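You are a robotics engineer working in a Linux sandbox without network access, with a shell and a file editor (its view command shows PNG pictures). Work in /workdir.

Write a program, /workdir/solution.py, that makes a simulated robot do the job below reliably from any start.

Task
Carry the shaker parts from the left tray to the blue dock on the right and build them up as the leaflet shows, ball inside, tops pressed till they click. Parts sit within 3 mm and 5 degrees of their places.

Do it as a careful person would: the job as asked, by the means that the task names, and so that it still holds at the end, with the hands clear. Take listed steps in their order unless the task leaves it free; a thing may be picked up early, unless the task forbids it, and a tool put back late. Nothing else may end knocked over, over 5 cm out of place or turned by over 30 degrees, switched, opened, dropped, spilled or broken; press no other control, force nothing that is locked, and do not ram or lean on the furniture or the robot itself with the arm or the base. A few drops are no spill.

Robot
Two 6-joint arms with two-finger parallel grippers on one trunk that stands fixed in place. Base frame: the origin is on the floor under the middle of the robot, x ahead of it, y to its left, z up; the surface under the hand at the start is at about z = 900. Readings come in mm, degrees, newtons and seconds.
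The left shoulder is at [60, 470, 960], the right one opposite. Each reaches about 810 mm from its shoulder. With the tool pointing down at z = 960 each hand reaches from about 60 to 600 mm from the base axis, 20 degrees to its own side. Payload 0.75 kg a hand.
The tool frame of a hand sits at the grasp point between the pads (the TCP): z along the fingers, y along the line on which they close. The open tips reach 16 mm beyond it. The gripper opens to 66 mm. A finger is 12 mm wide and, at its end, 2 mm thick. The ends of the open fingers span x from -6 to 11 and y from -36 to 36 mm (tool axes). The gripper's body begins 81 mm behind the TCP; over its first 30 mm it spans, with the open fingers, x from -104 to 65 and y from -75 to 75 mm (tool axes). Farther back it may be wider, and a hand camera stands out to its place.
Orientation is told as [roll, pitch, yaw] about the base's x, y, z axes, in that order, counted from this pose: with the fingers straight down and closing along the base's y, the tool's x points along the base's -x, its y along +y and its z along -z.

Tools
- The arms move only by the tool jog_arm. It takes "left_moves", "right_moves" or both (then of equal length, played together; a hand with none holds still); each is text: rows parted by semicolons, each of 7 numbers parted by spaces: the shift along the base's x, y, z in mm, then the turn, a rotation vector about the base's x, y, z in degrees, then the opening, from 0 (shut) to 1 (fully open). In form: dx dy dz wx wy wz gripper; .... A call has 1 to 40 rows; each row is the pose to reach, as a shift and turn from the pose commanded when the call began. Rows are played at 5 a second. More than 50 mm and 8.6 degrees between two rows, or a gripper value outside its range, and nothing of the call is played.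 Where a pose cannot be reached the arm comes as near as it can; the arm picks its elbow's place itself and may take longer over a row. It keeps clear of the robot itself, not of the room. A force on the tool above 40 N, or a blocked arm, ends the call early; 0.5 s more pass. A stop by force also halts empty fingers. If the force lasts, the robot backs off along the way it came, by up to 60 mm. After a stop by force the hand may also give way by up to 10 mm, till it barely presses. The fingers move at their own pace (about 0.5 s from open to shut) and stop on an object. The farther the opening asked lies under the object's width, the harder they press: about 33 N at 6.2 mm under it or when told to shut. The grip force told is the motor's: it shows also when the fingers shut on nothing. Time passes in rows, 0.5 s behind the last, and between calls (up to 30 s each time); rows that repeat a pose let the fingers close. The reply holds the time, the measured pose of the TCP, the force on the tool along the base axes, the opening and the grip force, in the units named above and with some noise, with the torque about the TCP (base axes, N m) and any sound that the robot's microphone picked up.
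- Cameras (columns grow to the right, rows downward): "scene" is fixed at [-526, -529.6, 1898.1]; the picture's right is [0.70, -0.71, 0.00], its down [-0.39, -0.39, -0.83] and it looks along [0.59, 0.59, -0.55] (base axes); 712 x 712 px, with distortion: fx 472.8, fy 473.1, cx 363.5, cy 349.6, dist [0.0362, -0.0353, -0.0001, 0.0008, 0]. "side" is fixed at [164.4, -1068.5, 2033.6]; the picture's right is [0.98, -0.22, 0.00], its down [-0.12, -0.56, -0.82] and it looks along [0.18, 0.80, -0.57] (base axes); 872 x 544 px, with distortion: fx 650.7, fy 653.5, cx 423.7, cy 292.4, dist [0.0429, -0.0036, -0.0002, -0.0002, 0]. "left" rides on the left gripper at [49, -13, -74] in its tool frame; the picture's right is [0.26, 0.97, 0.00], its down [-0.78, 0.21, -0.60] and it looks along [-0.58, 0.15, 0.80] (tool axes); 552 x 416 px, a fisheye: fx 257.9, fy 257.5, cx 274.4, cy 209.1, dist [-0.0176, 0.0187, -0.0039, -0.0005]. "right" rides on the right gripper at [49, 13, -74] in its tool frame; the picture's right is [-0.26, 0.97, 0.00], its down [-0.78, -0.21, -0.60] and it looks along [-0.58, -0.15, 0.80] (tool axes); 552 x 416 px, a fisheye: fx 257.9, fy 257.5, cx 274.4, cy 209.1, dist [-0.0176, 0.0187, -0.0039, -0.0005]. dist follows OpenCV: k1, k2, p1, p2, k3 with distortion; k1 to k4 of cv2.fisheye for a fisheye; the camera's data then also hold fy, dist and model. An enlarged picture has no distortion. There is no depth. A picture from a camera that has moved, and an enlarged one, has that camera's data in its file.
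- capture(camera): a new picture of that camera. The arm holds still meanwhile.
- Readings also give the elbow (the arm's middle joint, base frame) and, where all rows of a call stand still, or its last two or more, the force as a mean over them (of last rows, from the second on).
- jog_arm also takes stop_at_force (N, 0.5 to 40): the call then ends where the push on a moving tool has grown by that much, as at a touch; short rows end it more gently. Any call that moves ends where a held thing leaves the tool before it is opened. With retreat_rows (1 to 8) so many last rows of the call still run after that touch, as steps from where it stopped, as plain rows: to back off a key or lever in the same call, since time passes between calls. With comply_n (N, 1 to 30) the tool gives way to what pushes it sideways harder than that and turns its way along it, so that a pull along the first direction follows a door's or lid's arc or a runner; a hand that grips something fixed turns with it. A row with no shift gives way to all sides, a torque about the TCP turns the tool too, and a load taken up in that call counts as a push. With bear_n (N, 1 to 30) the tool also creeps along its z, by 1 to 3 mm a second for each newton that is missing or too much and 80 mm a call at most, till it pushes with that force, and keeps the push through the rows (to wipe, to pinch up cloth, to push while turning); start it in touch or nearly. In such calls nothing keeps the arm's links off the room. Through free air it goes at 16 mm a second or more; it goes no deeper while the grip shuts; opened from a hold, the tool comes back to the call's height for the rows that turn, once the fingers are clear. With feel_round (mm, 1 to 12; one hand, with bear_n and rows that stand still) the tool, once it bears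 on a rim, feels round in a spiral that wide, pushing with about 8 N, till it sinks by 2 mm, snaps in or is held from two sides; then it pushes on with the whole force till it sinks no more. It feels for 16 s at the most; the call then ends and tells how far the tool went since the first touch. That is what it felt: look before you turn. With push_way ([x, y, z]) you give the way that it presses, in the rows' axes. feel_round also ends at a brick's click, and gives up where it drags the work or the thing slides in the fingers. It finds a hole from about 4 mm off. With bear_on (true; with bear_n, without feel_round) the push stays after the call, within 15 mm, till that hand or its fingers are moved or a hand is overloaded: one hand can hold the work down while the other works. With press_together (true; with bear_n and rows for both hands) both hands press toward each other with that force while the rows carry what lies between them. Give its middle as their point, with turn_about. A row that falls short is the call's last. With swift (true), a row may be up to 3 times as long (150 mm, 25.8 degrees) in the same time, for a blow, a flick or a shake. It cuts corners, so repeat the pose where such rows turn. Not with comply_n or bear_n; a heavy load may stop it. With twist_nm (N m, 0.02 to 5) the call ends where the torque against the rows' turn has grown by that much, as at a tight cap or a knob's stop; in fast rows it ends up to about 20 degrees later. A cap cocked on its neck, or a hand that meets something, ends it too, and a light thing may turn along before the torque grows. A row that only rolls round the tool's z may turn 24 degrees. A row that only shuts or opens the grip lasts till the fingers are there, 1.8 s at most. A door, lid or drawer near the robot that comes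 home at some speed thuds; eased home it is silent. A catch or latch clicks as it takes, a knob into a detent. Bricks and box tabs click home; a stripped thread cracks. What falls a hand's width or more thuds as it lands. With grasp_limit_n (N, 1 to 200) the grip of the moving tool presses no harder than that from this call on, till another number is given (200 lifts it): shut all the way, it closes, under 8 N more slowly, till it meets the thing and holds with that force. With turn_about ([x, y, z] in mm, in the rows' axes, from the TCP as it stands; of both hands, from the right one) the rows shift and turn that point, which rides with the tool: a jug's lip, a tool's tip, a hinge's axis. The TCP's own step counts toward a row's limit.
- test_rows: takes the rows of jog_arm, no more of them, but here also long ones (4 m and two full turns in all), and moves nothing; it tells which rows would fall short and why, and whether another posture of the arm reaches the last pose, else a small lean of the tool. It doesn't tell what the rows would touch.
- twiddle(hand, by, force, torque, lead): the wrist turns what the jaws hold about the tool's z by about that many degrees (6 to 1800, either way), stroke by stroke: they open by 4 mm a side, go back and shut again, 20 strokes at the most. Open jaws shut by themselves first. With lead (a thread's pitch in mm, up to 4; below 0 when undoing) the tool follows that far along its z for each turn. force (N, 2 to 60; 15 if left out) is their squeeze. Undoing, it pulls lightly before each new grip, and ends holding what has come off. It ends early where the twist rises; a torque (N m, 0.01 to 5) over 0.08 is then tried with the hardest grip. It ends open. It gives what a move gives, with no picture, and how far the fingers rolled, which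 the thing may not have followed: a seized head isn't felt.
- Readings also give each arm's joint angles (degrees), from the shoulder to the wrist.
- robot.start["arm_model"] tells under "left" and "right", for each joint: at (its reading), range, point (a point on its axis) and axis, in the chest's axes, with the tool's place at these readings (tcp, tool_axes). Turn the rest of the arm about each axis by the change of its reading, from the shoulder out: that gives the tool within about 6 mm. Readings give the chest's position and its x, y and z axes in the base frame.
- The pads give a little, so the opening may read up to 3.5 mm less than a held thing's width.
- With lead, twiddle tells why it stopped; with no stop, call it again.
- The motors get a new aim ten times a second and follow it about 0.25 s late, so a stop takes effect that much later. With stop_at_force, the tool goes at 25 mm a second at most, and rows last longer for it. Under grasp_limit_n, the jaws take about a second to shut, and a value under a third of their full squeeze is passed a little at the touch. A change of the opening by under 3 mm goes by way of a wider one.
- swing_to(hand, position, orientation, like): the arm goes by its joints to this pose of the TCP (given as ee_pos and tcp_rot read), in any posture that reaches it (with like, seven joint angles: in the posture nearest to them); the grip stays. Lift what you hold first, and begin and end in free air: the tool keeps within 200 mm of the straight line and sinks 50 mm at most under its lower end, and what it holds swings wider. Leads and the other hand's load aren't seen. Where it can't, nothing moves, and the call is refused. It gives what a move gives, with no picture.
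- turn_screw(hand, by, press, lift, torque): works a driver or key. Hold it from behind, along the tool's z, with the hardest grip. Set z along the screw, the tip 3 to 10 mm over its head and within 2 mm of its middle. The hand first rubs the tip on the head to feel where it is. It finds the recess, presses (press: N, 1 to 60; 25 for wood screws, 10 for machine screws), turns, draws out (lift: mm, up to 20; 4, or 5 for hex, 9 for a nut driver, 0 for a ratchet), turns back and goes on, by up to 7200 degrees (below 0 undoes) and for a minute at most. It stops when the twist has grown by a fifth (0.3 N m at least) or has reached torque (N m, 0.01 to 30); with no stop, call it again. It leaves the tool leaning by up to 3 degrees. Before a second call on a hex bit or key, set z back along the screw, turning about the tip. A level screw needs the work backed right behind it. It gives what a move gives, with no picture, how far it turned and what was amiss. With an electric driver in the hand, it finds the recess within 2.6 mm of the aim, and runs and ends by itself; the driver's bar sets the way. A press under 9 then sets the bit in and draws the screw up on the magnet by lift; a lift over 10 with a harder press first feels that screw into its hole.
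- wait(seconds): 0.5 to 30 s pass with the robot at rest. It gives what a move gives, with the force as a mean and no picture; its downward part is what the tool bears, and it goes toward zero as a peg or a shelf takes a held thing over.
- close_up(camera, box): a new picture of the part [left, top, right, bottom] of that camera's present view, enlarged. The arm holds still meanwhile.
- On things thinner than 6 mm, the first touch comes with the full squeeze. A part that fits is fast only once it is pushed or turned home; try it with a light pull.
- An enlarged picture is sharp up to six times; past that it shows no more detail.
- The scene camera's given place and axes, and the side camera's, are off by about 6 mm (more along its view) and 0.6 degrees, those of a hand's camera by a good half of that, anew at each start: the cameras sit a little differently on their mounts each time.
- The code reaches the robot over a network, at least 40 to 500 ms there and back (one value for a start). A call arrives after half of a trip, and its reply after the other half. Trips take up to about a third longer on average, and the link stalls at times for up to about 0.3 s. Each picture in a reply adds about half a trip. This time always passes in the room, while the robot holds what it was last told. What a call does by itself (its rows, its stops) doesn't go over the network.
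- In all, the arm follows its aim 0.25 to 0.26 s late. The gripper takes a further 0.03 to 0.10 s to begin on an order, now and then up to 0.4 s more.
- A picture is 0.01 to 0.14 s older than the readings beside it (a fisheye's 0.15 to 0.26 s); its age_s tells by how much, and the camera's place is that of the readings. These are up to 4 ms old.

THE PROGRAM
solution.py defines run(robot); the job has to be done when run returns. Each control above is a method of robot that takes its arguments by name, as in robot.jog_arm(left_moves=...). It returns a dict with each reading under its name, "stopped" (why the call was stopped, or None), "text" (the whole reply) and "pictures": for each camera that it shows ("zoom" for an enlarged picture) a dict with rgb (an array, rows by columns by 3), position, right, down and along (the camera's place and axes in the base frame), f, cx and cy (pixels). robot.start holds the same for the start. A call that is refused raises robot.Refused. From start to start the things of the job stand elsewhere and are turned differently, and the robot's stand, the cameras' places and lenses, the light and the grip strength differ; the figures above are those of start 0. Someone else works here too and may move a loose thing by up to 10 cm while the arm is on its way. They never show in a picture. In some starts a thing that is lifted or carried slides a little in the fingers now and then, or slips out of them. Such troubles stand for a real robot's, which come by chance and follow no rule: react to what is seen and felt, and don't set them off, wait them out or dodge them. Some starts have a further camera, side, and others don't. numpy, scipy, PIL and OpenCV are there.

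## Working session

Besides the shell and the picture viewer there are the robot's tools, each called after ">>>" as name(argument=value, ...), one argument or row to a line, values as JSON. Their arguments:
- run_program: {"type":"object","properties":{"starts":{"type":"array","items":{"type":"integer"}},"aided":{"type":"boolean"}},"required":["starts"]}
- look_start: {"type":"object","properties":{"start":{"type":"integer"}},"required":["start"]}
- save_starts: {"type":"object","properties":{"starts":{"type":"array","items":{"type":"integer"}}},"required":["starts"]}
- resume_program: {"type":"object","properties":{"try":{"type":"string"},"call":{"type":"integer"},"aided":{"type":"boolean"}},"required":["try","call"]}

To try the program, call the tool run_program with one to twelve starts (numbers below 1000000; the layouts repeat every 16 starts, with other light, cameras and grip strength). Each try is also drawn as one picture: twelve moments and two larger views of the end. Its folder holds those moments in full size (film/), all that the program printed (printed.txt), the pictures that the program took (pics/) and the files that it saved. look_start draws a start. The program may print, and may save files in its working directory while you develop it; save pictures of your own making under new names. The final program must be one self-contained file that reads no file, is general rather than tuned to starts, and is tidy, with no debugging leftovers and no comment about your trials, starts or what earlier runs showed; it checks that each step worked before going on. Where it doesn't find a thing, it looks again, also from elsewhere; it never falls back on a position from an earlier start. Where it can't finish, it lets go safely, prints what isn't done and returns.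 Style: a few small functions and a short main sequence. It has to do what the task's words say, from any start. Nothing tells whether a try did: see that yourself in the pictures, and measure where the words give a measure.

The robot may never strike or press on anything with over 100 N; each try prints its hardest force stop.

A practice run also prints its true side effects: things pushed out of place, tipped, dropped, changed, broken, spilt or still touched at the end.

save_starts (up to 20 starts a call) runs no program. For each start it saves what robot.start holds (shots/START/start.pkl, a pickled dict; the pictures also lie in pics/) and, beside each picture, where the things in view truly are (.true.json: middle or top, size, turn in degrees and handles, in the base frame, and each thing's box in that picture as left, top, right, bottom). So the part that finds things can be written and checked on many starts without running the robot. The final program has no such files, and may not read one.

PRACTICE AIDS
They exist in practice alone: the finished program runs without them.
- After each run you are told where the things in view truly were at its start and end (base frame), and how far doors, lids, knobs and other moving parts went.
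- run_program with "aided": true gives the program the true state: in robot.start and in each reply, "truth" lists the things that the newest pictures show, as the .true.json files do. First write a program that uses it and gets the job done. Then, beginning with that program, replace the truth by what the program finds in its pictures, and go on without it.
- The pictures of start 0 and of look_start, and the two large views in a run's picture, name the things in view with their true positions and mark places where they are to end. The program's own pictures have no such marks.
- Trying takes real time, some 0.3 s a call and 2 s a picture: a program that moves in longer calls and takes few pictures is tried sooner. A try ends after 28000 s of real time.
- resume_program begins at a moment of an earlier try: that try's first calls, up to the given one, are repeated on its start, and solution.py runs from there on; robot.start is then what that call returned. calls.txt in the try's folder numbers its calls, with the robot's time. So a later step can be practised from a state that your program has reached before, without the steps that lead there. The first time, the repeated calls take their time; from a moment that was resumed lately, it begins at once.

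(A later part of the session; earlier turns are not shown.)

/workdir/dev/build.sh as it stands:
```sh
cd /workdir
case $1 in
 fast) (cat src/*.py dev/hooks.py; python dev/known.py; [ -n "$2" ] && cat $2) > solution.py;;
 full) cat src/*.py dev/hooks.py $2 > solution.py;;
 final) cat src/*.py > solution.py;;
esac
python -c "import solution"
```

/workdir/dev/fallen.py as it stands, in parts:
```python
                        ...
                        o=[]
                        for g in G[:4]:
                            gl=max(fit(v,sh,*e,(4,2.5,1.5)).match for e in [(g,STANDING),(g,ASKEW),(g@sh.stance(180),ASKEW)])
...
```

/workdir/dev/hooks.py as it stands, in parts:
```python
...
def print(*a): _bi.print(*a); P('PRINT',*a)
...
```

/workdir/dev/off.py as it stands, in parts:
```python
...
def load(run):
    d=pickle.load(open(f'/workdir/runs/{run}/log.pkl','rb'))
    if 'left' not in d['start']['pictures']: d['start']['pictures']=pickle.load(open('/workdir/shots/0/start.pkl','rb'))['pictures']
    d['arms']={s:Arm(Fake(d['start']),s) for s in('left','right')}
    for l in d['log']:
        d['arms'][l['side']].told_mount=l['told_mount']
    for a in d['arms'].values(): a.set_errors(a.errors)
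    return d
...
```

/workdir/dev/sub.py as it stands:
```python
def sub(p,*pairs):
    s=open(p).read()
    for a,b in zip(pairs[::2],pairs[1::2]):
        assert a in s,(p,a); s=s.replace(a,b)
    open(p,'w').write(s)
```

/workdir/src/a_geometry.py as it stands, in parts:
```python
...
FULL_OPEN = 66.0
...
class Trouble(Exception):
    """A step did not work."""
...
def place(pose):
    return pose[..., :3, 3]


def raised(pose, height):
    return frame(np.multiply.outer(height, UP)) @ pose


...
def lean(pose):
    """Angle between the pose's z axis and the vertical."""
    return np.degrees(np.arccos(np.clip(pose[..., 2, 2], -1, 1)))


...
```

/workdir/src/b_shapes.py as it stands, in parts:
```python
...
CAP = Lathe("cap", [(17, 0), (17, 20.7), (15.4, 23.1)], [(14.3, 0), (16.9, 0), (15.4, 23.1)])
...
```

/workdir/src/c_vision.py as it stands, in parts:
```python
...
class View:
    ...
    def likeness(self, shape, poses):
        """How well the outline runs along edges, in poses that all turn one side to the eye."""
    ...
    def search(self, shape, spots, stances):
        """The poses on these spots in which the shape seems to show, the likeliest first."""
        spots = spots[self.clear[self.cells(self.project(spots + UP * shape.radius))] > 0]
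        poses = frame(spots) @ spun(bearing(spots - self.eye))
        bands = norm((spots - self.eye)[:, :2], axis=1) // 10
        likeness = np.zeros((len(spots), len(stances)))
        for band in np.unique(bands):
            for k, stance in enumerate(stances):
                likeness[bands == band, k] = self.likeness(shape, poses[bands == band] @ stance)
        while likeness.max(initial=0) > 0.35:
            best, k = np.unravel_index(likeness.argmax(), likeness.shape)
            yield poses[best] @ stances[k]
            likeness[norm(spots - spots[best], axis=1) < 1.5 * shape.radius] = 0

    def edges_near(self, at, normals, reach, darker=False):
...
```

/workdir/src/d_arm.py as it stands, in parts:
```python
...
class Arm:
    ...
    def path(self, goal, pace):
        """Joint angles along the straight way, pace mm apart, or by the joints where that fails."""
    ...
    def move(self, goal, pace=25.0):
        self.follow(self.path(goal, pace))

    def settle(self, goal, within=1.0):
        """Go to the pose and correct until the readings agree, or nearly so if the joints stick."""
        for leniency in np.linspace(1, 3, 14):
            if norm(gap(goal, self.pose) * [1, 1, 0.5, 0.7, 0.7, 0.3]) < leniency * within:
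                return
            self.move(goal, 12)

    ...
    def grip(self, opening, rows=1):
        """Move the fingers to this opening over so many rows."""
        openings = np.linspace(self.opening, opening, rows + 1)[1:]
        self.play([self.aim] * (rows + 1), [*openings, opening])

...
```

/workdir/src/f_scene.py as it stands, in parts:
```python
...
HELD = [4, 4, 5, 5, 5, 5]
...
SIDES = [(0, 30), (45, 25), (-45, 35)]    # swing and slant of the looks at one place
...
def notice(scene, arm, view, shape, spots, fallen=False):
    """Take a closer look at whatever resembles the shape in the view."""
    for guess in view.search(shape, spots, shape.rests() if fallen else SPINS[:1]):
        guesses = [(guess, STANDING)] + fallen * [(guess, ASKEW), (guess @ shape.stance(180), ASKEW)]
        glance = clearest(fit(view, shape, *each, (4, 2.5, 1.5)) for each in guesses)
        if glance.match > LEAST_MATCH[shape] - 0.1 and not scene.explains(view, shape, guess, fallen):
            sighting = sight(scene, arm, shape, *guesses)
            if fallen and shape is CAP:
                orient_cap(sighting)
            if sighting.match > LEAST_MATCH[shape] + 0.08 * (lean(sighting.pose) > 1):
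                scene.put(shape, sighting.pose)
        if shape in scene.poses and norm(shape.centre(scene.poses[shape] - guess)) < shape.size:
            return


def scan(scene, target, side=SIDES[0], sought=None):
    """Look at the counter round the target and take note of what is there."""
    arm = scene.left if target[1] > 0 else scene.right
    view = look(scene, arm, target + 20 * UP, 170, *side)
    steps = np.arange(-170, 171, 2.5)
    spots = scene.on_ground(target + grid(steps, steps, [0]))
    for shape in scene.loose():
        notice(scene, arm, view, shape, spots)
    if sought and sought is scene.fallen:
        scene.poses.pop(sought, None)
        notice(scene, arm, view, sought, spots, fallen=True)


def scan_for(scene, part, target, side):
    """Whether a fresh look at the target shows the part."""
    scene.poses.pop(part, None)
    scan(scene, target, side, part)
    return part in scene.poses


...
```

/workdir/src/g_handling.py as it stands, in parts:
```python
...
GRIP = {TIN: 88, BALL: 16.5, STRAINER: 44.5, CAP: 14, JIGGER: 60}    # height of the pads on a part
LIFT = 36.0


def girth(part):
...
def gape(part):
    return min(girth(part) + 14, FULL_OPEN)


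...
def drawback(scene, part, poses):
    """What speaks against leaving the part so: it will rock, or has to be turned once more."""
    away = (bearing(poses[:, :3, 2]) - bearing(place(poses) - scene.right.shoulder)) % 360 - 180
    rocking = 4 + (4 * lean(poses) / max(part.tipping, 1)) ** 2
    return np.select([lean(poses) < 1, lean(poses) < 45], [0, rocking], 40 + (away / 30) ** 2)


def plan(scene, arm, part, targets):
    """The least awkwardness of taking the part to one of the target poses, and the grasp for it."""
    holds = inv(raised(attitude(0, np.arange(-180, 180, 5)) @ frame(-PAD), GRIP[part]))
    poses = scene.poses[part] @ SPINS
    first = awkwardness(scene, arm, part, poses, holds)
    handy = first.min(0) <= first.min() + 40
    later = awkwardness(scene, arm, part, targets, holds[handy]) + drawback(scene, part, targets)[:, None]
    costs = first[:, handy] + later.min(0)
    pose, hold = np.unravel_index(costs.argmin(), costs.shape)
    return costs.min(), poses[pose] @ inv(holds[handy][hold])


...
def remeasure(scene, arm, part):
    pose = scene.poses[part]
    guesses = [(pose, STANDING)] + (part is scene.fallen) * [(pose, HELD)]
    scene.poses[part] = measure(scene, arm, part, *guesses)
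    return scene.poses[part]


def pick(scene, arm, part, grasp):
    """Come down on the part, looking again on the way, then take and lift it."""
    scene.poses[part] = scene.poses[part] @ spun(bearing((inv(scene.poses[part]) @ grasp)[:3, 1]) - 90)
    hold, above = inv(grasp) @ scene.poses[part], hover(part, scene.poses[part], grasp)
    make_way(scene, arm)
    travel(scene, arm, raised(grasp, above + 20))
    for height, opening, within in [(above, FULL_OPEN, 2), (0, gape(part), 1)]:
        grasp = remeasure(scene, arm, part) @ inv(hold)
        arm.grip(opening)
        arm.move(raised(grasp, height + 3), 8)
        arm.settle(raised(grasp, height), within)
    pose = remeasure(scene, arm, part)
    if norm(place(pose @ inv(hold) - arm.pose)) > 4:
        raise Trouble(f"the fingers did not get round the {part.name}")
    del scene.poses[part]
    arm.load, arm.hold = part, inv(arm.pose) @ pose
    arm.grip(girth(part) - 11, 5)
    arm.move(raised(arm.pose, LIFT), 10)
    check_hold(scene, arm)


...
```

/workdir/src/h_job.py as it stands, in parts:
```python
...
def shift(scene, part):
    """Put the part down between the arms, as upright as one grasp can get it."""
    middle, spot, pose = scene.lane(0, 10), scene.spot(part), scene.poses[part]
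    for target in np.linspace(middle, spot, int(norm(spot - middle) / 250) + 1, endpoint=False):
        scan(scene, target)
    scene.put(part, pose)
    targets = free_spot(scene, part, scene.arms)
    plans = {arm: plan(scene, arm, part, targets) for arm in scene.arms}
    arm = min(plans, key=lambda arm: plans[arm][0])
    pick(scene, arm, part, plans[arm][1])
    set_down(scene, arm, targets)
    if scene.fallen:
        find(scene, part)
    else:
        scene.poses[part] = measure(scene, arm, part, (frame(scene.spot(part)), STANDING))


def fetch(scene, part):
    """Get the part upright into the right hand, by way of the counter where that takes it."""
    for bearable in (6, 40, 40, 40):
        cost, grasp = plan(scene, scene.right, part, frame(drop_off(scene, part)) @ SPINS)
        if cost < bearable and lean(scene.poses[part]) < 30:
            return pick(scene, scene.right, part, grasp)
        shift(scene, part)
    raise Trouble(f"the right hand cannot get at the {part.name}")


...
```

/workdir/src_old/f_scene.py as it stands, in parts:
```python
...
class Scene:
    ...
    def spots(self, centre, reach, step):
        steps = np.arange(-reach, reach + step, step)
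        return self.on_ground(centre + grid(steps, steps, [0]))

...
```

```bash
cd /workdir && python - <<'E'
import sys,re,pickle; sys.path.insert(0,'dev')
from sub import sub
print(pickle.load(open('runs/024_start324/log.pkl','rb'))['log'][42]['pose'][:3,3])
sub('src/f_scene.py','''def scan(scene, target, side=SIDES[0], sought=None):''','''def scan(scene, target, side=SIDES[0]):''',
'''    if sought and sought is scene.fallen:
        scene.poses.pop(sought, None)
        notice(scene, arm, view, sought, spots, fallen=True)
''','''    if scene.fallen and scene.fallen not in scene.poses:
        notice(scene, arm, view, scene.fallen, spots, fallen=True)
''','scan(scene, target, side, part)','scan(scene, target, side)','if fallen and shape is CAP:','if shape is CAP and scene.fallen is CAP:',
'LEAST_MATCH[shape] + 0.08 * (lean(sighting.pose) > 1)','LEAST_MATCH[shape] + 0.08 * fallen')
sub('src/c_vision.py','''            likeness[norm(spots - spots[best], axis=1) < 1.5 * shape.radius] = 0
''','''            close = norm(spots - spots[best], axis=1) < 1.5 * shape.radius
            likeness[np.ix_(close, abs(lean(stances) - lean(stances[k])) < 1)] = 0
''')
sub('src/g_handling.py','(part is scene.fallen) * [(pose, HELD)]','(lean(pose) > 3) * [(pose, HELD)]',
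'''    for height, opening, within in [(above, FULL_OPEN, 2), (0, gape(part), 1)]:
        grasp = remeasure(scene, arm, part) @ inv(hold)
        arm.grip(opening)
        arm.move(raised(grasp, height + 3), 8)
        arm.settle(raised(grasp, height), within)
    pose = remeasure(scene, arm, part)
    if norm(place(pose @ inv(hold) - arm.pose)) > 4:
        raise Trouble(f"the fingers did not get round the {part.name}")
    del scene.poses[part]
    arm.load, arm.hold = part, inv(arm.pose) @ pose
''','''    for height, opening, within in [(above, FULL_OPEN, 2)] + 3 * [(0, gape(part), 1)]:
        grasp = remeasure(scene, arm, part) @ inv(hold)
        if norm(place(grasp - arm.pose)) < 3.5:
            break
        arm.grip(opening)
        arm.move(raised(grasp, height + 3), 8)
        arm.settle(raised(grasp, height), within)
    else:
        raise Trouble(f"the fingers did not get round the {part.name}")
    arm.load, arm.hold = part, inv(arm.pose) @ scene.poses.pop(part)
''')
E
sed -i 's/for g in G\[:4\]/for g in G[:6]/' dev/fallen.py
timeout 500 python dev/fallen.py 019_start13 019_start9 020_start10 023_start14 2>&1 | cut -c1-130
```

```text
[ 356.48099959  380.70210355 1000.86468394]
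019_start13 28 tin 87 2.0s 4 *0.67/0.81 0.43/0.44 0.40/0.40 0.39/0.39
019_start13 30 tin 87 1.9s 2 *0.58/0.78 0.36/0.46
019_start13 158 strainer 115 2.5s 3 *0.69/0.71 0.53/0.50 0.35/0.34
019_start13 160 strainer 115 2.4s 2 *0.52/0.34 *0.51/0.37
019_start13 161 strainer 115 2.4s 3 *0.83/0.86 0.64/0.52 *0.45/0.46
019_start13 163 strainer 115 2.5s 3 *0.59/0.73 *0.52/0.42 *0.36/0.33
019_start9 48 tin 93 1.9s 5 *0.46/0.49 0.45/0.48 0.41/0.42 0.39/0.40 0.37/0.41
019_start9 51 tin 93 1.9s 8 0.52/0.56 *0.49/0.57 0.46/0.40 0.43/0.53 0.40/0.43 0.40/0.41
019_start9 75 tin 93 2.0s 8 *0.51/0.65 0.44/0.41 0.38/0.44 0.44/0.44 0.43/0.51 0.39/0.37
019_start9 77 tin 93 1.9s 8 *0.49/0.54 0.47/0.55 0.44/0.47 0.42/0.40 0.41/0.49 0.40/0.41
019_start9 99 tin 93 1.9s 9 *0.49/0.55 0.44/0.42 0.44/0.51 0.44/0.43 0.41/0.46 0.39/0.39
019_start9 111 tin 93 1.8s 4 0.45/0.44 *0.45/0.63 0.43/0.48 0.37/0.35
019_start9 114 tin 93 1.8s 7 *0.50/0.80 0.50/0.56 0.46/0.42 0.43/0.56 0.43/0.45 0.40/0.45
019_start9 252 jigger 87 2.2s 14 0.52/0.56 0.49/0.52 *0.47/0.59 0.45/0.45 0.44/0.56 0.43/0.55
019_start9 254 jigger 87 2.2s 12 0.47/0.54 0.45/0.57 *0.43/0.88 0.30/0.80 0.32/0.56 0.40/0.37
020_start10 144 jigger 93 2.3s 7 *0.68/0.88 0.54/0.62 0.53/0.61 0.51/0.56 0.49/0.56 0.48/0.58
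020_start10 146 jigger 93 2.0s 8 *0.62/0.77 0.44/0.44 0.42/0.55 0.42/0.54 0.38/0.32 0.38/0.72
020_start10 148 jigger 93 2.1s 5 *0.65/0.79 0.40/0.48 0.40/0.39 0.39/0.43 0.37/0.39
020_start10 167 jigger 93 2.2s 9 *0.48/0.54 0.45/0.67 0.42/0.60 0.42/0.58 0.40/0.56 0.39/0.55
020_start10 169 jigger 93 2.2s 13 0.58/0.68 *0.58/0.75 0.53/0.68 0.50/0.66 0.48/0.58 0.49/0.78
023_start14 29 cap 90 2.3s 30 0.73/0.56 0.59/0.56 0.57/0.46 0.53/0.60 *0.52/0.68 0.50/0.54
023_start14 33 cap 90 2.0s 12 0.69/0.54 *0.61/0.80 0.58/0.51 0.53/0.42 *0.49/0.55 *0.45/0.46
023_start14 37 cap 90 2.1s 18 0.65/0.61 *0.56/0.60 *0.54/0.58 0.51/0.61 *0.50/0.58 0.49/0.55
023_start14 40 cap 90 2.2s 24 0.70/0.61 0.60/0.70 0.59/0.58 *0.53/0.69 0.48/0.52 0.50/0.56
```

```bash
cd /workdir && python - <<'E'
import sys; sys.path.insert(0,'dev')
from sub import sub
sub('src/h_job.py','''    plans = {arm: plan(scene, arm, part, targets) for arm in scene.arms}
    arm = min(plans, key=lambda arm: plans[arm][0])
    pick(scene, arm, part, plans[arm][1])
''','''    options = [(*plan(scene, arm, part, targets), arm) for arm in scene.arms]
    cost, grasp, arm = min(options, key=lambda option: option[0])
    if cost > HOPELESS:
        raise Trouble(f"neither hand can get at the {part.name}")
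    pick(scene, arm, part, grasp)
''','''    for bearable in (6, 40, 40, 40):''','''    for bearable in [EASY] + 4 * [AWKWARD]:''')
sub('src/g_handling.py','''LIFT = 36.0
''','''LIFT = 36.0
EASY, AWKWARD, HOPELESS = 6, 40, 1e6    # degrees of awkwardness
''','[0, rocking], 40 + (away','[0, rocking], AWKWARD + (away','first.min() + 40','first.min() + AWKWARD')
E
bash dev/build.sh full
```

```text
(no output)
```

>>> run_program(
  starts=[328,329,330,331,332,333,334,335],
  aided=true,
)

```text
start 328: the program crashed; ended at 176 s after 112 calls; force stops 0; side effects: none; picture: runs/025_start328/film.png
truly, at the start (base frame, mm): shaker tin middle [522.0, 101.0, 953.0], turned 84.0 degrees; chilling ball middle [429.0, 315.0, 920.0], turned 92.0 degrees; copper jigger middle [384.0, 204.0, 939.0], turned 165.0 degrees; strainer top middle [307.0, 154.0, 930.0], turned -96.0 degrees; shaker cap middle [514.0, 290.0, 911.0], turned 132.0 degrees; drying tray middle [352.0, 239.0, 906.0], turned -96.0 degrees; shaker dock middle [370.0, -370.0, 920.0], turned -90.0 degrees; plastic cup middle [350.0, 510.0, 944.0], turned -90.0 degrees; lane two send button middle [571.0, 202.0, 902.0], slid to -0.0 (shut 0.0, open 2.0); plastic cup middle [460.0, 510.0, 944.0], turned 10.0 degrees; lane five send button middle [579.0, -494.0, 902.0], slid to -0.0 (shut 0.0, open 2.0); lane one send button middle [600.0, 437.0, 902.0], slid to -0.0 (shut 0.0, open 2.0); plastic cup middle [310.0, 610.0, 944.0], turned 60.0 degrees; plastic cup middle [420.0, 600.0, 944.0], turned -40.0 degrees; sponge middle [320.0, -810.0, 916.0]; lane four send button middle [561.0, -261.0, 902.0], slid to -0.0 (shut 0.0, open 2.0)
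truly, at the end (base frame, mm): shaker tin middle [522.0, 101.0, 953.0], turned 84.0 degrees; chilling ball middle [429.0, 315.0, 920.0], turned 92.0 degrees; copper jigger middle [384.0, 204.0, 939.0], turned 165.0 degrees; strainer top middle [307.0, 154.0, 930.0], turned -96.0 degrees; shaker cap middle [514.0, 290.0, 911.0], turned 132.0 degrees; lane two send button middle [571.0, 202.0, 902.0], slid to -0.0 (shut 0.0, open 2.0); lane three send button middle [557.0, -30.0, 902.0], slid to -0.0 (shut 0.0, open 2.0); drying tray middle [352.0, 239.0, 906.0], turned -96.0 degrees; shaker dock middle [370.0, -370.0, 920.0], turned -90.0 degrees; leaflet middle [739.0, -144.0, 1033.0], turned -83.0 degrees; lane one send button middle [600.0, 437.0, 902.0], slid to -0.0 (shut 0.0, open 2.0); lane four send button middle [561.0, -261.0, 902.0], slid to -0.0 (shut 0.0, open 2.0); plastic cup middle [460.0, 510.0, 944.0], turned 10.0 degrees
truly, parts that move: lane two send button slides from 0 (shut) to 2 (open) mm: -0 at the start, -0 to -0 on the way, -0 at the end; lane five send button slides from 0 (shut) to 2 (open) mm: -0 at the start, -0 to -0 on the way, -0 at the end; lane one send button slides from 0 (shut) to 2 (open) mm: -0 at the start, -0 to -0 on the way, -0 at the end; lane four send button slides from 0 (shut) to 2 (open) mm: -0 at the start, -0 to -0 on the way, -0 at the end; lane three send button slides from 0 (shut) to 2 (open) mm: -0 at the start, -0 to -0 on the way, -0 at the end
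Traceback (most recent call last):
  File "solution.py", line 1480, in run
    try: _run(_Spy(robot))
         ~~~~^^^^^^^^^^^^^
  File "solution.py", line 1384, in run
    persist(scene, part, mishaps)
    ~~~~~~~^^^^^^^^^^^^^^^^^^^^^^
  File "solution.py", line 1371, in persist
    return install(scene, part)
  File "solution.py", line 1455, in _w
    r=f(*a,**k); P(name,fmt(a,r)); return r
  File "solution.py", line 1326, in install
    fetch(scene, part)
    ~~~~~^^^^^^^^^^^^^
  File "solution.py", line 1238, in fetch
    shift(scene, part)
    ~~~~~^^^^^^^^^^^^^
  File "solution.py", line 1224, in shift
    pick(scene, arm, part, grasp)
    ~~~~^^^^^^^^^^^^^^^^^^^^^^^^^
  File "solution.py", line 1455, in _w
    r=f(*a,**k); P(name,fmt(a,r)); return r
  File "solution.py", line 1151, in pick
    grasp = remeasure(scene, arm, part) @ inv(hold)
            ~~~~~~~~~^^^^^^^^^^^^^^^^^^
  File "solution.py", line 1139, in remeasure
    guesses = [(pose, STANDING)] + (lean(pose) > 3) * [(pose, HELD)]
                                   ~~~~~~~~~~~~~~~~~^~~~~~~~~~~~~~~~
TypeError: can't multiply sequence by non-int of type 'numpy.bool'

start 329: the program crashed; ended at 197 s after 110 calls; force stops 0; side effects: none; picture: runs/025_start329/film.png
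truly, at the start (base frame, mm): shaker tin middle [543.0, 366.0, 953.0], turned 15.0 degrees; chilling ball middle [444.0, 314.0, 921.0], turned -93.0 degrees; copper jigger middle [410.0, 173.0, 939.0], turned 179.0 degrees; strainer top middle [331.0, 205.0, 930.0], turned 93.0 degrees; shaker cap middle [422.0, 89.0, 911.0], turned -171.0 degrees; drying tray middle [394.0, 272.0, 906.0], turned -93.0 degrees; shaker dock middle [420.0, -370.0, 920.0], turned -90.0 degrees; plastic cup middle [400.0, 510.0, 944.0], turned -90.0 degrees; plastic cup middle [510.0, 510.0, 944.0], turned 10.0 degrees; plastic cup middle [360.0, 610.0, 944.0], turned 60.0 degrees; plastic cup middle [470.0, 600.0, 944.0], turned -40.0 degrees; lane two send button middle [621.0, 202.0, 902.0], slid to -0.0 (shut 0.0, open 2.0); lane five send button middle [629.0, -494.0, 902.0], slid to -0.0 (shut 0.0, open 2.0); sponge middle [370.0, -810.0, 916.0]
truly, at the end (base frame, mm): shaker tin middle [543.0, 366.0, 953.0], turned 15.0 degrees; chilling ball middle [444.0, 314.0, 921.0], turned -93.0 degrees; copper jigger middle [410.0, 173.0, 939.0], turned 179.0 degrees; strainer top middle [331.0, 205.0, 930.0], turned 93.0 degrees; shaker cap middle [422.0, 89.0, 911.0], turned -171.0 degrees; plastic cup middle [510.0, 510.0, 944.0], turned 10.0 degrees; lane one send button middle [650.0, 437.0, 902.0], slid to -0.0 (shut 0.0, open 2.0); plastic cup middle [400.0, 510.0, 944.0], turned -90.0 degrees; drying tray middle [394.0, 272.0, 906.0], turned -93.0 degrees; lane two send button middle [621.0, 202.0, 902.0], slid to -0.0 (shut 0.0, open 2.0); plastic cup middle [470.0, 600.0, 944.0], turned -40.0 degrees; jigger middle [600.0, 630.0, 944.0], turned -90.0 degrees; plastic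 cup middle [360.0, 610.0, 944.0], turned 60.0 degrees; shaker dock middle [420.0, -370.0, 920.0], turned -90.0 degrees; shaker lid middle [840.0, 590.0, 1088.0], turned to 100.0 degrees (shut 0.0, open 100.0); steel shaker middle [852.0, 558.0, 965.0], turned 110.0 degrees
truly, parts that move: lane two send button slides from 0 (shut) to 2 (open) mm: -0 at the start, -0 to -0 on the way, -0 at the end; lane five send button slides from 0 (shut) to 2 (open) mm: -0 at the start, -0 to -0 on the way, -0 at the end; lane four send button slides from 0 (shut) to 2 (open) mm: -0 at the start, -0 to -0 on the way, -0 at the end; lane three send button slides from 0 (shut) to 2 (open) mm: -0 at the start, -0 to -0 on the way, -0 at the end; lane six send button slides from 0 (shut) to 2 (open) mm: -0 at the start, -0 to -0 on the way, -0 at the end; lane one send button slides from 0 (shut) to 2 (open) mm: -0 at the start, -0 to -0 on the way, -0 at the end; shaker lid turns from 0 (shut) to 100 (open) degrees: 100 at the start, 100 to 100 on the way, 100 at the end
Traceback (most recent call last):
  File "solution.py", line 1480, in run
    try: _run(_Spy(robot))
         ~~~~^^^^^^^^^^^^^
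  File "solution.py", line 1384, in run
    persist(scene, part, mishaps)
    ~~~~~~~^^^^^^^^^^^^^^^^^^^^^^
  File "solution.py", line 1371, in persist
    return install(scene, part)
  File "solution.py", line 1455, in _w
    r=f(*a,**k); P(name,fmt(a,r)); return r
  File "solution.py", line 1326, in install
    fetch(scene, part)
    ~~~~~^^^^^^^^^^^^^
  File "solution.py", line 1238, in fetch
    shift(scene, part)
    ~~~~~^^^^^^^^^^^^^
  File "solution.py", line 1224, in shift
    pick(scene, arm, part, grasp)
    ~~~~^^^^^^^^^^^^^^^^^^^^^^^^^
  File "solution.py", line 1455, in _w
    r=f(*a,**k); P(name,fmt(a,r)); return r
  File "solution.py", line 1151, in pick
    grasp = remeasure(scene, arm, part) @ inv(hold)
            ~~~~~~~~~^^^^^^^^^^^^^^^^^^
  File "solution.py", line 1139, in remeasure
    guesses = [(pose, STANDING)] + (lean(pose) > 3) * [(pose, HELD)]
                                   ~~~~~~~~~~~~~~~~~^~~~~~~~~~~~~~~~
TypeError: can't multiply sequence by non-int of type 'numpy.bool'

start 330: the program crashed; ended at 193 s after 111 calls; force stops 0; side effects: none; picture: runs/025_start330/film.png
truly, at the start (base frame, mm): shaker tin middle [475.0, 257.0, 957.0], turned -111.0 degrees; chilling ball middle [574.0, 243.0, 920.0], turned 158.0 degrees; copper jigger middle [553.0, 13.0, 935.0], turned 98.0 degrees; strainer top middle [418.0, 80.0, 930.0], turned -111.0 degrees; shaker cap middle [513.0, 143.0, 915.0], turned -161.0 degrees; tall glass middle [450.0, 640.0, 975.0], turned -90.0 degrees; plastic cup middle [410.0, 510.0, 944.0], turned 60.0 degrees; lid middle [630.0, 650.0, 1129.0], turned -70.0 degrees; orange juice bottle middle [630.0, 650.0, 1016.0], turned -70.0 degrees; plastic cup middle [520.0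, 500.0, 944.0], turned -40.0 degrees; drying tray middle [483.0, 152.0, 906.0], turned -111.0 degrees; plastic cup middle [450.0, 410.0, 944.0], turned -90.0 degrees; jigger middle [650.0, 530.0, 944.0], turned -90.0 degrees; lane three send button middle [657.0, -130.0, 902.0], slid to -0.0 (shut 0.0, open 2.0); plastic cup middle [560.0, 410.0, 944.0], turned 10.0 degrees
truly, at the end (base frame, mm): shaker tin middle [475.0, 257.0, 957.0], turned -111.0 degrees; chilling ball middle [574.0, 243.0, 920.0], turned 158.0 degrees; copper jigger middle [553.0, 13.0, 935.0], turned 98.0 degrees; strainer top middle [418.0, 80.0, 930.0], turned -111.0 degrees; shaker cap middle [513.0, 143.0, 915.0], turned -161.0 degrees; drying tray middle [483.0, 152.0, 906.0], turned -111.0 degrees; plastic cup middle [450.0, 410.0, 944.0], turned -90.0 degrees; plastic cup middle [560.0, 410.0, 944.0], turned 10.0 degrees; plastic cup middle [520.0, 500.0, 944.0], turned -40.0 degrees; plastic cup middle [410.0, 510.0, 944.0], turned 60.0 degrees; lane one send button middle [700.0, 337.0, 902.0], slid to -0.0 (shut 0.0, open 2.0); lane two send button middle [671.0, 102.0, 902.0], slid to -0.0 (shut 0.0, open 2.0); jigger middle [650.0, 530.0, 944.0], turned -90.0 degrees; shaker dock middle [470.0, -470.0, 920.0], turned -90.0 degrees; tall glass middle [450.0, 640.0, 975.0], turned -90.0 degrees; orange juice bottle middle [630.0, 650.0, 1016.0], turned -70.0 degrees
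truly, parts that move: lane three send button slides from 0 (shut) to 2 (open) mm: -0 at the start, -0 to -0 on the way, -0 at the end; lane five send button slides from 0 (shut) to 2 (open) mm: -0 at the start, -0 to -0 on the way, -0 at the end; lane four send button slides from 0 (shut) to 2 (open) mm: -0 at the start, -0 to -0 on the way, -0 at the end; lane six send button slides from 0 (shut) to 2 (open) mm: -0 at the start, -0 to -0 on the way, -0 at the end; lane two send button slides from 0 (shut) to 2 (open) mm: -0 at the start, -0 to -0 on the way, -0 at the end; lane one send button slides from 0 (shut) to 2 (open) mm: -0 at the start, -0 to -0 on the way, -0 at the end
Traceback (most recent call last):
  File "solution.py", line 1480, in run
    try: _run(_Spy(robot))
         ~~~~^^^^^^^^^^^^^
  File "solution.py", line 1384, in run
    persist(scene, part, mishaps)
    ~~~~~~~^^^^^^^^^^^^^^^^^^^^^^
  File "solution.py", line 1371, in persist
    return install(scene, part)
  File "solution.py", line 1455, in _w
    r=f(*a,**k); P(name,fmt(a,r)); return r
  File "solution.py", line 1326, in install
    fetch(scene, part)
    ~~~~~^^^^^^^^^^^^^
  File "solution.py", line 1238, in fetch
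    shift(scene, part)
    ~~~~~^^^^^^^^^^^^^
  File "solution.py", line 1224, in shift
    pick(scene, arm, part, grasp)
    ~~~~^^^^^^^^^^^^^^^^^^^^^^^^^
  File "solution.py", line 1455, in _w
    r=f(*a,**k); P(name,fmt(a,r)); return r
  File "solution.py", line 1151, in pick
    grasp = remeasure(scene, arm, part) @ inv(hold)
            ~~~~~~~~~^^^^^^^^^^^^^^^^^^
  File "solution.py", line 1139, in remeasure
    guesses = [(pose, STANDING)] + (lean(pose) > 3) * [(pose, HELD)]
                                   ~~~~~~~~~~~~~~~~~^~~~~~~~~~~~~~~~
TypeError: can't multiply sequence by non-int of type 'numpy.bool'

start 331: the program crashed; ended at 178 s after 105 calls; force stops 0; side effects: none; picture: runs/025_start331/film.png
truly, at the start (base frame, mm): shaker tin middle [324.0, 387.0, 957.0], turned 34.0 degrees; chilling ball middle [524.0, 407.0, 916.0], turned -58.0 degrees; copper jigger middle [319.0, 70.0, 935.0], turned -126.0 degrees; strainer top middle [313.0, 270.0, 930.0], turned 103.0 degrees; shaker cap middle [418.0, 314.0, 915.0], turned -22.0 degrees; drying tray middle [346.0, 341.0, 906.0], turned -90.0 degrees; plastic cup middle [350.0, 560.0, 944.0], turned -90.0 degrees; plastic cup middle [460.0, 560.0, 944.0], turned 10.0 degrees; shaker dock middle [370.0, -320.0, 920.0], turned -90.0 degrees; plastic cup middle [310.0, 660.0, 944.0], turned 60.0 degrees; plastic cup middle [420.0, 650.0, 944.0], turned -40.0 degrees; lane two send button middle [571.0, 252.0, 902.0], slid to -0.0 (shut 0.0, open 2.0); lane one send button middle [600.0, 487.0, 902.0], slid to -0.0 (shut 0.0, open 2.0); sponge middle [320.0, -760.0, 916.0]; lane five send button middle [579.0, -444.0, 902.0], slid to -0.0 (shut 0.0, open 2.0); jigger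 middle [550.0, 680.0, 944.0], turned -90.0 degrees
truly, at the end (base frame, mm): shaker tin middle [324.0, 387.0, 957.0], turned 34.0 degrees; chilling ball middle [524.0, 407.0, 916.0], turned -58.0 degrees; copper jigger middle [319.0, 70.0, 935.0], turned -126.0 degrees; strainer top middle [313.0, 270.0, 930.0], turned 103.0 degrees; shaker cap middle [418.0, 314.0, 915.0], turned -22.0 degrees; drying tray middle [346.0, 341.0, 906.0], turned -90.0 degrees; plastic cup middle [350.0, 560.0, 944.0], turned -90.0 degrees; plastic cup middle [460.0, 560.0, 944.0], turned 10.0 degrees; plastic cup middle [310.0, 660.0, 944.0], turned 60.0 degrees; plastic cup middle [420.0, 650.0, 944.0], turned -40.0 degrees; lane two send button middle [571.0, 252.0, 902.0], slid to -0.0 (shut 0.0, open 2.0); lane one send button middle [600.0, 487.0, 902.0], slid to -0.0 (shut 0.0, open 2.0); shaker dock middle [370.0, -320.0, 920.0], turned -90.0 degrees; jigger middle [550.0, 680.0, 944.0], turned -90.0 degrees; tall glass middle [350.0, 790.0, 975.0], turned -90.0 degrees; sponge middle [320.0, -760.0, 916.0]
truly, parts that move: lane two send button slides from 0 (shut) to 2 (open) mm: -0 at the start, -0 to -0 on the way, -0 at the end; lane one send button slides from 0 (shut) to 2 (open) mm: -0 at the start, -0 to -0 on the way, -0 at the end; lane five send button slides from 0 (shut) to 2 (open) mm: -0 at the start, -0 to -0 on the way, -0 at the end; lane four send button slides from 0 (shut) to 2 (open) mm: -0 at the start, -0 to -0 on the way, -0 at the end; lane three send button slides from 0 (shut) to 2 (open) mm: -0 at the start, -0 to -0 on the way, -0 at the end; lane six send button slides from 0 (shut) to 2 (open) mm: -0 at the start, -0 to -0 on the way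, -0 at the end
Traceback (most recent call last):
  File "solution.py", line 1480, in run
    try: _run(_Spy(robot))
         ~~~~^^^^^^^^^^^^^
  File "solution.py", line 1384, in run
    persist(scene, part, mishaps)
    ~~~~~~~^^^^^^^^^^^^^^^^^^^^^^
  File "solution.py", line 1371, in persist
    return install(scene, part)
  File "solution.py", line 1455, in _w
    r=f(*a,**k); P(name,fmt(a,r)); return r
  File "solution.py", line 1326, in install
    fetch(scene, part)
    ~~~~~^^^^^^^^^^^^^
  File "solution.py", line 1238, in fetch
    shift(scene, part)
    ~~~~~^^^^^^^^^^^^^
  File "solution.py", line 1224, in shift
    pick(scene, arm, part, grasp)
    ~~~~^^^^^^^^^^^^^^^^^^^^^^^^^
  File "solution.py", line 1455, in _w
    r=f(*a,**k); P(name,fmt(a,r)); return r
  File "solution.py", line 1151, in pick
    grasp = remeasure(scene, arm, part) @ inv(hold)
            ~~~~~~~~~^^^^^^^^^^^^^^^^^^
  File "solution.py", line 1139, in remeasure
    guesses = [(pose, STANDING)] + (lean(pose) > 3) * [(pose, HELD)]
                                   ~~~~~~~~~~~~~~~~~^~~~~~~~~~~~~~~~
TypeError: can't multiply sequence by non-int of type 'numpy.bool'

start 332: the program crashed; ended at 164 s after 106 calls; force stops 0; side effects: none; picture: runs/025_start332/film.png
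truly, at the start (base frame, mm): shaker tin middle [309.0, 379.0, 957.0], turned 9.0 degrees; chilling ball middle [513.0, 366.0, 916.0], turned -16.0 degrees; copper jigger middle [492.0, 101.0, 935.0], turned -179.0 degrees; strainer top middle [330.0, 206.0, 930.0], turned -144.0 degrees; shaker cap middle [445.0, -11.0, 911.0], turned 32.0 degrees; drying tray middle [341.0, 296.0, 906.0], turned -91.0 degrees; plastic cup middle [350.0, 510.0, 944.0], turned -90.0 degrees; plastic cup middle [460.0, 510.0, 944.0], turned 10.0 degrees; lane two send button middle [571.0, 202.0, 902.0], slid to -0.0 (shut 0.0, open 2.0); lane three send button middle [557.0, -30.0, 902.0], slid to -0.0 (shut 0.0, open 2.0); plastic cup middle [310.0, 610.0, 944.0], turned 60.0 degrees; plastic cup middle [420.0, 600.0, 944.0], turned -40.0 degrees; lane one send button middle [600.0, 437.0, 902.0], slid to -0.0 (shut 0.0, open 2.0); shaker dock middle [370.0, -370.0, 920.0], turned -90.0 degrees; lane four send button middle [561.0, -261.0, 902.0], slid to -0.0 (shut 0.0, open 2.0)
truly, at the end (base frame, mm): shaker tin middle [309.0, 368.0, 957.0], turned 10.0 degrees; chilling ball middle [513.0, 366.0, 916.0], turned -16.0 degrees; copper jigger middle [492.0, 101.0, 935.0], turned -179.0 degrees; strainer top middle [330.0, 206.0, 930.0], turned -144.0 degrees; shaker cap middle [445.0, -11.0, 911.0], turned 32.0 degrees; plastic cup middle [350.0, 510.0, 944.0], turned -90.0 degrees; drying tray middle [341.0, 296.0, 906.0], turned -91.0 degrees; plastic cup middle [460.0, 510.0, 944.0], turned 10.0 degrees; plastic cup middle [310.0, 610.0, 944.0], turned 60.0 degrees; plastic cup middle [420.0, 600.0, 944.0], turned -40.0 degrees; shaker dock middle [370.0, -370.0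, 920.0], turned -90.0 degrees; lane one send button middle [600.0, 437.0, 902.0], slid to -0.0 (shut 0.0, open 2.0); lane two send button middle [571.0, 202.0, 902.0], slid to -0.0 (shut 0.0, open 2.0); jigger middle [550.0, 630.0, 944.0], turned -90.0 degrees; tall glass middle [350.0, 740.0, 975.0], turned -90.0 degrees; lid middle [530.0, 750.0, 1129.0], turned -70.0 degrees
truly, parts that move: lane two send button slides from 0 (shut) to 2 (open) mm: -0 at the start, -0 to -0 on the way, -0 at the end; lane three send button slides from 0 (shut) to 2 (open) mm: -0 at the start, -0 to -0 on the way, -0 at the end; lane one send button slides from 0 (shut) to 2 (open) mm: -0 at the start, -0 to -0 on the way, -0 at the end; lane four send button slides from 0 (shut) to 2 (open) mm: -0 at the start, -0 to -0 on the way, -0 at the end; lane five send button slides from 0 (shut) to 2 (open) mm: -0 at the start, -0 to -0 on the way, -0 at the end; lane six send button slides from 0 (shut) to 2 (open) mm: -0 at the start, -0 to -0 on the way, -0 at the end
Traceback (most recent call last):
  File "solution.py", line 1480, in run
    try: _run(_Spy(robot))
         ~~~~^^^^^^^^^^^^^
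  File "solution.py", line 1384, in run
    persist(scene, part, mishaps)
    ~~~~~~~^^^^^^^^^^^^^^^^^^^^^^
  File "solution.py", line 1371, in persist
    return install(scene, part)
  File "solution.py", line 1455, in _w
    r=f(*a,**k); P(name,fmt(a,r)); return r
  File "solution.py", line 1326, in install
    fetch(scene, part)
    ~~~~~^^^^^^^^^^^^^
  File "solution.py", line 1238, in fetch
    shift(scene, part)
    ~~~~~^^^^^^^^^^^^^
  File "solution.py", line 1224, in shift
    pick(scene, arm, part, grasp)
    ~~~~^^^^^^^^^^^^^^^^^^^^^^^^^
  File "solution.py", line 1455, in _w
    r=f(*a,**k); P(name,fmt(a,r)); return r
  File "solution.py", line 1151, in pick
    grasp = remeasure(scene, arm, part) @ inv(hold)
            ~~~~~~~~~^^^^^^^^^^^^^^^^^^
  File "solution.py", line 1139, in remeasure
    guesses = [(pose, STANDING)] + (lean(pose) > 3) * [(pose, HELD)]
                                   ~~~~~~~~~~~~~~~~~^~~~~~~~~~~~~~~~
TypeError: can't multiply sequence by non-int of type 'numpy.bool'

start 333: the program crashed; ended at 183 s after 117 calls; force stops 0; side effects: none; picture: runs/025_start333/film.png
truly, at the start (base frame, mm): shaker tin middle [519.0, 508.0, 953.0], turned 141.0 degrees; chilling ball middle [344.0, 567.0, 916.0], turned 13.0 degrees; copper jigger middle [362.0, 400.0, 939.0], turned -82.0 degrees; strainer top middle [380.0, 249.0, 930.0], turned -70.0 degrees; shaker cap middle [361.0, 338.0, 915.0], turned -59.0 degrees; drying tray middle [383.0, 346.0, 906.0], turned -70.0 degrees; plastic cup middle [350.0, 611.0, 944.0], turned -90.0 degrees; shaker dock middle [370.0, -270.0, 920.0], turned -90.0 degrees; plastic cup middle [460.0, 610.0, 944.0], turned 10.0 degrees; sponge middle [320.0, -710.0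, 916.0]; plastic cup middle [310.0, 710.0, 944.0], turned 60.0 degrees; lane two send button middle [571.0, 302.0, 902.0], slid to -0.0 (shut 0.0, open 2.0); plastic cup middle [420.0, 700.0, 944.0], turned -40.0 degrees; lane five send button middle [579.0, -394.0, 902.0], slid to -0.0 (shut 0.0, open 2.0); lane one send button middle [600.0, 537.0, 902.0], slid to -0.0 (shut 0.0, open 2.0); lane six send button middle [613.0, -627.0, 902.0], slid to -0.0 (shut 0.0, open 2.0)
truly, at the end (base frame, mm): shaker tin middle [519.0, 508.0, 953.0], turned 141.0 degrees; chilling ball middle [344.0, 567.0, 916.0], turned 13.0 degrees; copper jigger middle [362.0, 400.0, 939.0], turned -82.0 degrees; strainer top middle [380.0, 249.0, 930.0], turned -70.0 degrees; shaker cap middle [361.0, 338.0, 915.0], turned -59.0 degrees; plastic cup middle [460.0, 610.0, 944.0], turned 10.0 degrees; lane one send button middle [600.0, 537.0, 902.0], slid to -0.0 (shut 0.0, open 2.0); plastic cup middle [350.0, 611.0, 944.0], turned -90.0 degrees; plastic cup middle [420.0, 700.0, 944.0], turned -40.0 degrees; jigger middle [550.0, 730.0, 944.0], turned -90.0 degrees; drying tray middle [383.0, 346.0, 906.0], turned -70.0 degrees; lane two send button middle [571.0, 302.0, 902.0], slid to -0.0 (shut 0.0, open 2.0); plastic cup middle [310.0, 710.0, 944.0], turned 60.0 degrees; shaker lid middle [790.0, 690.0, 1088.0], turned to 100.0 degrees (shut 0.0, open 100.0); steel shaker middle [802.0, 658.0, 965.0], turned 110.0 degrees; orange juice bottle middle [530.0, 850.0, 1016.0], turned -70.0 degrees
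truly, parts that move: lane two send button slides from 0 (shut) to 2 (open) mm: -0 at the start, -0 to -0 on the way, -0 at the end; lane five send button slides from 0 (shut) to 2 (open) mm: -0 at the start, -0 to -0 on the way, -0 at the end; lane one send button slides from 0 (shut) to 2 (open) mm: -0 at the start, -0 to -0 on the way, -0 at the end; lane six send button slides from 0 (shut) to 2 (open) mm: -0 at the start, -0 to -0 on the way, -0 at the end; lane four send button slides from 0 (shut) to 2 (open) mm: -0 at the start, -0 to -0 on the way, -0 at the end; lane three send button slides from 0 (shut) to 2 (open) mm: -0 at the start, -0 to -0 on the way, -0 at the end; shaker lid turns from 0 (shut) to 100 (open) degrees: 100 at the start, 100 to 100 on the way, 100 at the end
Traceback (most recent call last):
  File "solution.py", line 1480, in run
    try: _run(_Spy(robot))
         ~~~~^^^^^^^^^^^^^
  File "solution.py", line 1384, in run
    persist(scene, part, mishaps)
    ~~~~~~~^^^^^^^^^^^^^^^^^^^^^^
  File "solution.py", line 1371, in persist
    return install(scene, part)
  File "solution.py", line 1455, in _w
    r=f(*a,**k); P(name,fmt(a,r)); return r
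  File "solution.py", line 1326, in install
    fetch(scene, part)
    ~~~~~^^^^^^^^^^^^^
  File "solution.py", line 1238, in fetch
    shift(scene, part)
    ~~~~~^^^^^^^^^^^^^
  File "solution.py", line 1224, in shift
    pick(scene, arm, part, grasp)
    ~~~~^^^^^^^^^^^^^^^^^^^^^^^^^
  File "solution.py", line 1455, in _w
    r=f(*a,**k); P(name,fmt(a,r)); return r
  File "solution.py", line 1151, in pick
    grasp = remeasure(scene, arm, part) @ inv(hold)
            ~~~~~~~~~^^^^^^^^^^^^^^^^^^
  File "solution.py", line 1139, in remeasure
    guesses = [(pose, STANDING)] + (lean(pose) > 3) * [(pose, HELD)]
                                   ~~~~~~~~~~~~~~~~~^~~~~~~~~~~~~~~~
TypeError: can't multiply sequence by non-int of type 'numpy.bool'

start 334: the program crashed; ended at 164 s after 109 calls; force stops 0; side effects: none; picture: runs/025_start334/film.png
truly, at the start (base frame, mm): shaker tin middle [386.0, 380.0, 957.0], turned -172.0 degrees; chilling ball middle [554.0, 337.0, 916.0], turned -53.0 degrees; copper jigger middle [472.0, 89.0, 935.0], turned -81.0 degrees; strainer top middle [382.0, 235.0, 930.0], turned -104.0 degrees; shaker cap middle [541.0, 183.0, 911.0], turned -36.0 degrees; plastic cup middle [400.0, 510.0, 944.0], turned -90.0 degrees; drying tray middle [403.0, 289.0, 906.0], turned -90.0 degrees; plastic cup middle [510.0, 510.0, 944.0], turned 10.0 degrees; plastic cup middle [360.0, 610.0, 944.0], turned 60.0 degrees; plastic cup middle [470.0, 600.0, 944.0], turned -40.0 degrees; shaker dock middle [420.0, -370.0, 920.0], turned -90.0 degrees; lane one send button middle [650.0, 437.0, 902.0], slid to -0.0 (shut 0.0, open 2.0); lane two send button middle [621.0, 202.0, 902.0], slid to -0.0 (shut 0.0, open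 2.0); jigger middle [600.0, 630.0, 944.0], turned -90.0 degrees; tall glass middle [400.0, 740.0, 975.0], turned -90.0 degrees; lane five send button middle [629.0, -494.0, 902.0], slid to -0.0 (shut 0.0, open 2.0)
truly, at the end (base frame, mm): shaker tin middle [365.0, 342.0, 957.0], turned -177.0 degrees; chilling ball middle [554.0, 337.0, 916.0], turned -53.0 degrees; copper jigger middle [472.0, 89.0, 935.0], turned -81.0 degrees; strainer top middle [382.0, 235.0, 930.0], turned -104.0 degrees; shaker cap middle [541.0, 183.0, 911.0], turned -36.0 degrees; plastic cup middle [400.0, 510.0, 944.0], turned -90.0 degrees; drying tray middle [403.0, 289.0, 906.0], turned -90.0 degrees; plastic cup middle [510.0, 510.0, 944.0], turned 10.0 degrees; plastic cup middle [360.0, 610.0, 944.0], turned 60.0 degrees; plastic cup middle [470.0, 600.0, 944.0], turned -40.0 degrees; lane one send button middle [650.0, 437.0, 902.0], slid to -0.0 (shut 0.0, open 2.0); lane two send button middle [621.0, 202.0, 902.0], slid to -0.0 (shut 0.0, open 2.0); shaker dock middle [420.0, -370.0, 920.0], turned -90.0 degrees; jigger middle [600.0, 630.0, 944.0], turned -90.0 degrees; tall glass middle [400.0, 740.0, 975.0], turned -90.0 degrees; lid middle [580.0, 750.0, 1129.0], turned -70.0 degrees
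truly, parts that move: lane one send button slides from 0 (shut) to 2 (open) mm: -0 at the start, -0 to -0 on the way, -0 at the end; lane two send button slides from 0 (shut) to 2 (open) mm: -0 at the start, -0 to -0 on the way, -0 at the end; lane five send button slides from 0 (shut) to 2 (open) mm: -0 at the start, -0 to -0 on the way, -0 at the end; lane four send button slides from 0 (shut) to 2 (open) mm: -0 at the start, -0 to -0 on the way, -0 at the end; lane three send button slides from 0 (shut) to 2 (open) mm: -0 at the start, -0 to -0 on the way, -0 at the end; lane six send button slides from 0 (shut) to 2 (open) mm: -0 at the start, -0 to -0 on the way, -0 at the end
Traceback (most recent call last):
  File "solution.py", line 1480, in run
    try: _run(_Spy(robot))
         ~~~~^^^^^^^^^^^^^
  File "solution.py", line 1384, in run
    persist(scene, part, mishaps)
    ~~~~~~~^^^^^^^^^^^^^^^^^^^^^^
  File "solution.py", line 1371, in persist
    return install(scene, part)
  File "solution.py", line 1455, in _w
    r=f(*a,**k); P(name,fmt(a,r)); return r
  File "solution.py", line 1326, in install
    fetch(scene, part)
    ~~~~~^^^^^^^^^^^^^
  File "solution.py", line 1238, in fetch
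    shift(scene, part)
    ~~~~~^^^^^^^^^^^^^
  File "solution.py", line 1224, in shift
    pick(scene, arm, part, grasp)
    ~~~~^^^^^^^^^^^^^^^^^^^^^^^^^
  File "solution.py", line 1455, in _w
    r=f(*a,**k); P(name,fmt(a,r)); return r
  File "solution.py", line 1151, in pick
    grasp = remeasure(scene, arm, part) @ inv(hold)
            ~~~~~~~~~^^^^^^^^^^^^^^^^^^
  File "solution.py", line 1139, in remeasure
    guesses = [(pose, STANDING)] + (lean(pose) > 3) * [(pose, HELD)]
                                   ~~~~~~~~~~~~~~~~~^~~~~~~~~~~~~~~~
TypeError: can't multiply sequence by non-int of type 'numpy.bool'

start 335: the program crashed; ended at 172 s after 103 calls; force stops 0; side effects: none; picture: runs/025_start335/film.png
truly, at the start (base frame, mm): shaker tin middle [343.0, 303.0, 957.0], turned -156.0 degrees; chilling ball middle [470.0, 307.0, 920.0], turned -164.0 degrees; copper jigger middle [562.0, 233.0, 935.0], turned -171.0 degrees; strainer top middle [370.0, 145.0, 930.0], turned -90.0 degrees; shaker cap middle [325.0, 24.0, 911.0], turned -3.0 degrees; shaker dock middle [420.0, -420.0, 920.0], turned -90.0 degrees; drying tray middle [405.0, 235.0, 906.0], turned -90.0 degrees; plastic cup middle [400.0, 460.0, 944.0], turned -90.0 degrees; plastic cup middle [510.0, 460.0, 944.0], turned 10.0 degrees; plastic cup middle [360.0, 560.0, 944.0], turned 60.0 degrees; lane five send button middle [629.0, -544.0, 902.0], slid to -0.0 (shut 0.0, open 2.0); lane two send button middle [621.0, 152.0, 902.0], slid to -0.0 (shut 0.0, open 2.0); lane four send button middle [611.0, -311.0, 902.0], slid to -0.0 (shut 0.0, open 2.0); plastic cup middle [470.0, 550.0, 944.0], turned -40.0 degrees
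truly, at the end (base frame, mm): shaker tin middle [343.0, 303.0, 957.0], turned -156.0 degrees; chilling ball middle [470.0, 307.0, 920.0], turned -164.0 degrees; copper jigger middle [562.0, 233.0, 935.0], turned -171.0 degrees; strainer top middle [370.0, 145.0, 930.0], turned -90.0 degrees; shaker cap middle [325.0, 24.0, 911.0], turned -3.0 degrees; drying tray middle [405.0, 235.0, 906.0], turned -90.0 degrees; plastic cup middle [400.0, 460.0, 944.0], turned -90.0 degrees; plastic cup middle [510.0, 460.0, 944.0], turned 10.0 degrees; plastic cup middle [360.0, 560.0, 944.0], turned 60.0 degrees; plastic cup middle [470.0, 550.0, 944.0], turned -40.0 degrees; shaker dock middle [420.0, -420.0, 920.0], turned -90.0 degrees; lane two send button middle [621.0, 152.0, 902.0], slid to -0.0 (shut 0.0, open 2.0); lane one send button middle [650.0, 387.0, 902.0], slid to -0.0 (shut 0.0, open 2.0); jigger middle [600.0, 580.0, 944.0], turned -90.0 degrees; tall glass middle [400.0, 690.0, 975.0], turned -90.0 degrees
truly, parts that move: lane five send button slides from 0 (shut) to 2 (open) mm: -0 at the start, -0 to -0 on the way, -0 at the end; lane two send button slides from 0 (shut) to 2 (open) mm: -0 at the start, -0 to -0 on the way, -0 at the end; lane four send button slides from 0 (shut) to 2 (open) mm: -0 at the start, -0 to -0 on the way, -0 at the end; lane three send button slides from 0 (shut) to 2 (open) mm: -0 at the start, -0 to -0 on the way, -0 at the end; lane one send button slides from 0 (shut) to 2 (open) mm: -0 at the start, -0 to -0 on the way, -0 at the end
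Traceback (most recent call last):
  File "solution.py", line 1480, in run
    try: _run(_Spy(robot))
         ~~~~^^^^^^^^^^^^^
  File "solution.py", line 1384, in run
    persist(scene, part, mishaps)
    ~~~~~~~^^^^^^^^^^^^^^^^^^^^^^
  File "solution.py", line 1371, in persist
    return install(scene, part)
  File "solution.py", line 1455, in _w
    r=f(*a,**k); P(name,fmt(a,r)); return r
  File "solution.py", line 1326, in install
    fetch(scene, part)
    ~~~~~^^^^^^^^^^^^^
  File "solution.py", line 1238, in fetch
    shift(scene, part)
    ~~~~~^^^^^^^^^^^^^
  File "solution.py", line 1224, in shift
    pick(scene, arm, part, grasp)
    ~~~~^^^^^^^^^^^^^^^^^^^^^^^^^
  File "solution.py", line 1455, in _w
    r=f(*a,**k); P(name,fmt(a,r)); return r
  File "solution.py", line 1151, in pick
    grasp = remeasure(scene, arm, part) @ inv(hold)
            ~~~~~~~~~^^^^^^^^^^^^^^^^^^
  File "solution.py", line 1139, in remeasure
    guesses = [(pose, STANDING)] + (lean(pose) > 3) * [(pose, HELD)]
                                   ~~~~~~~~~~~~~~~~~^~~~~~~~~~~~~~~~
TypeError: can't multiply sequence by non-int of type 'numpy.bool'
```

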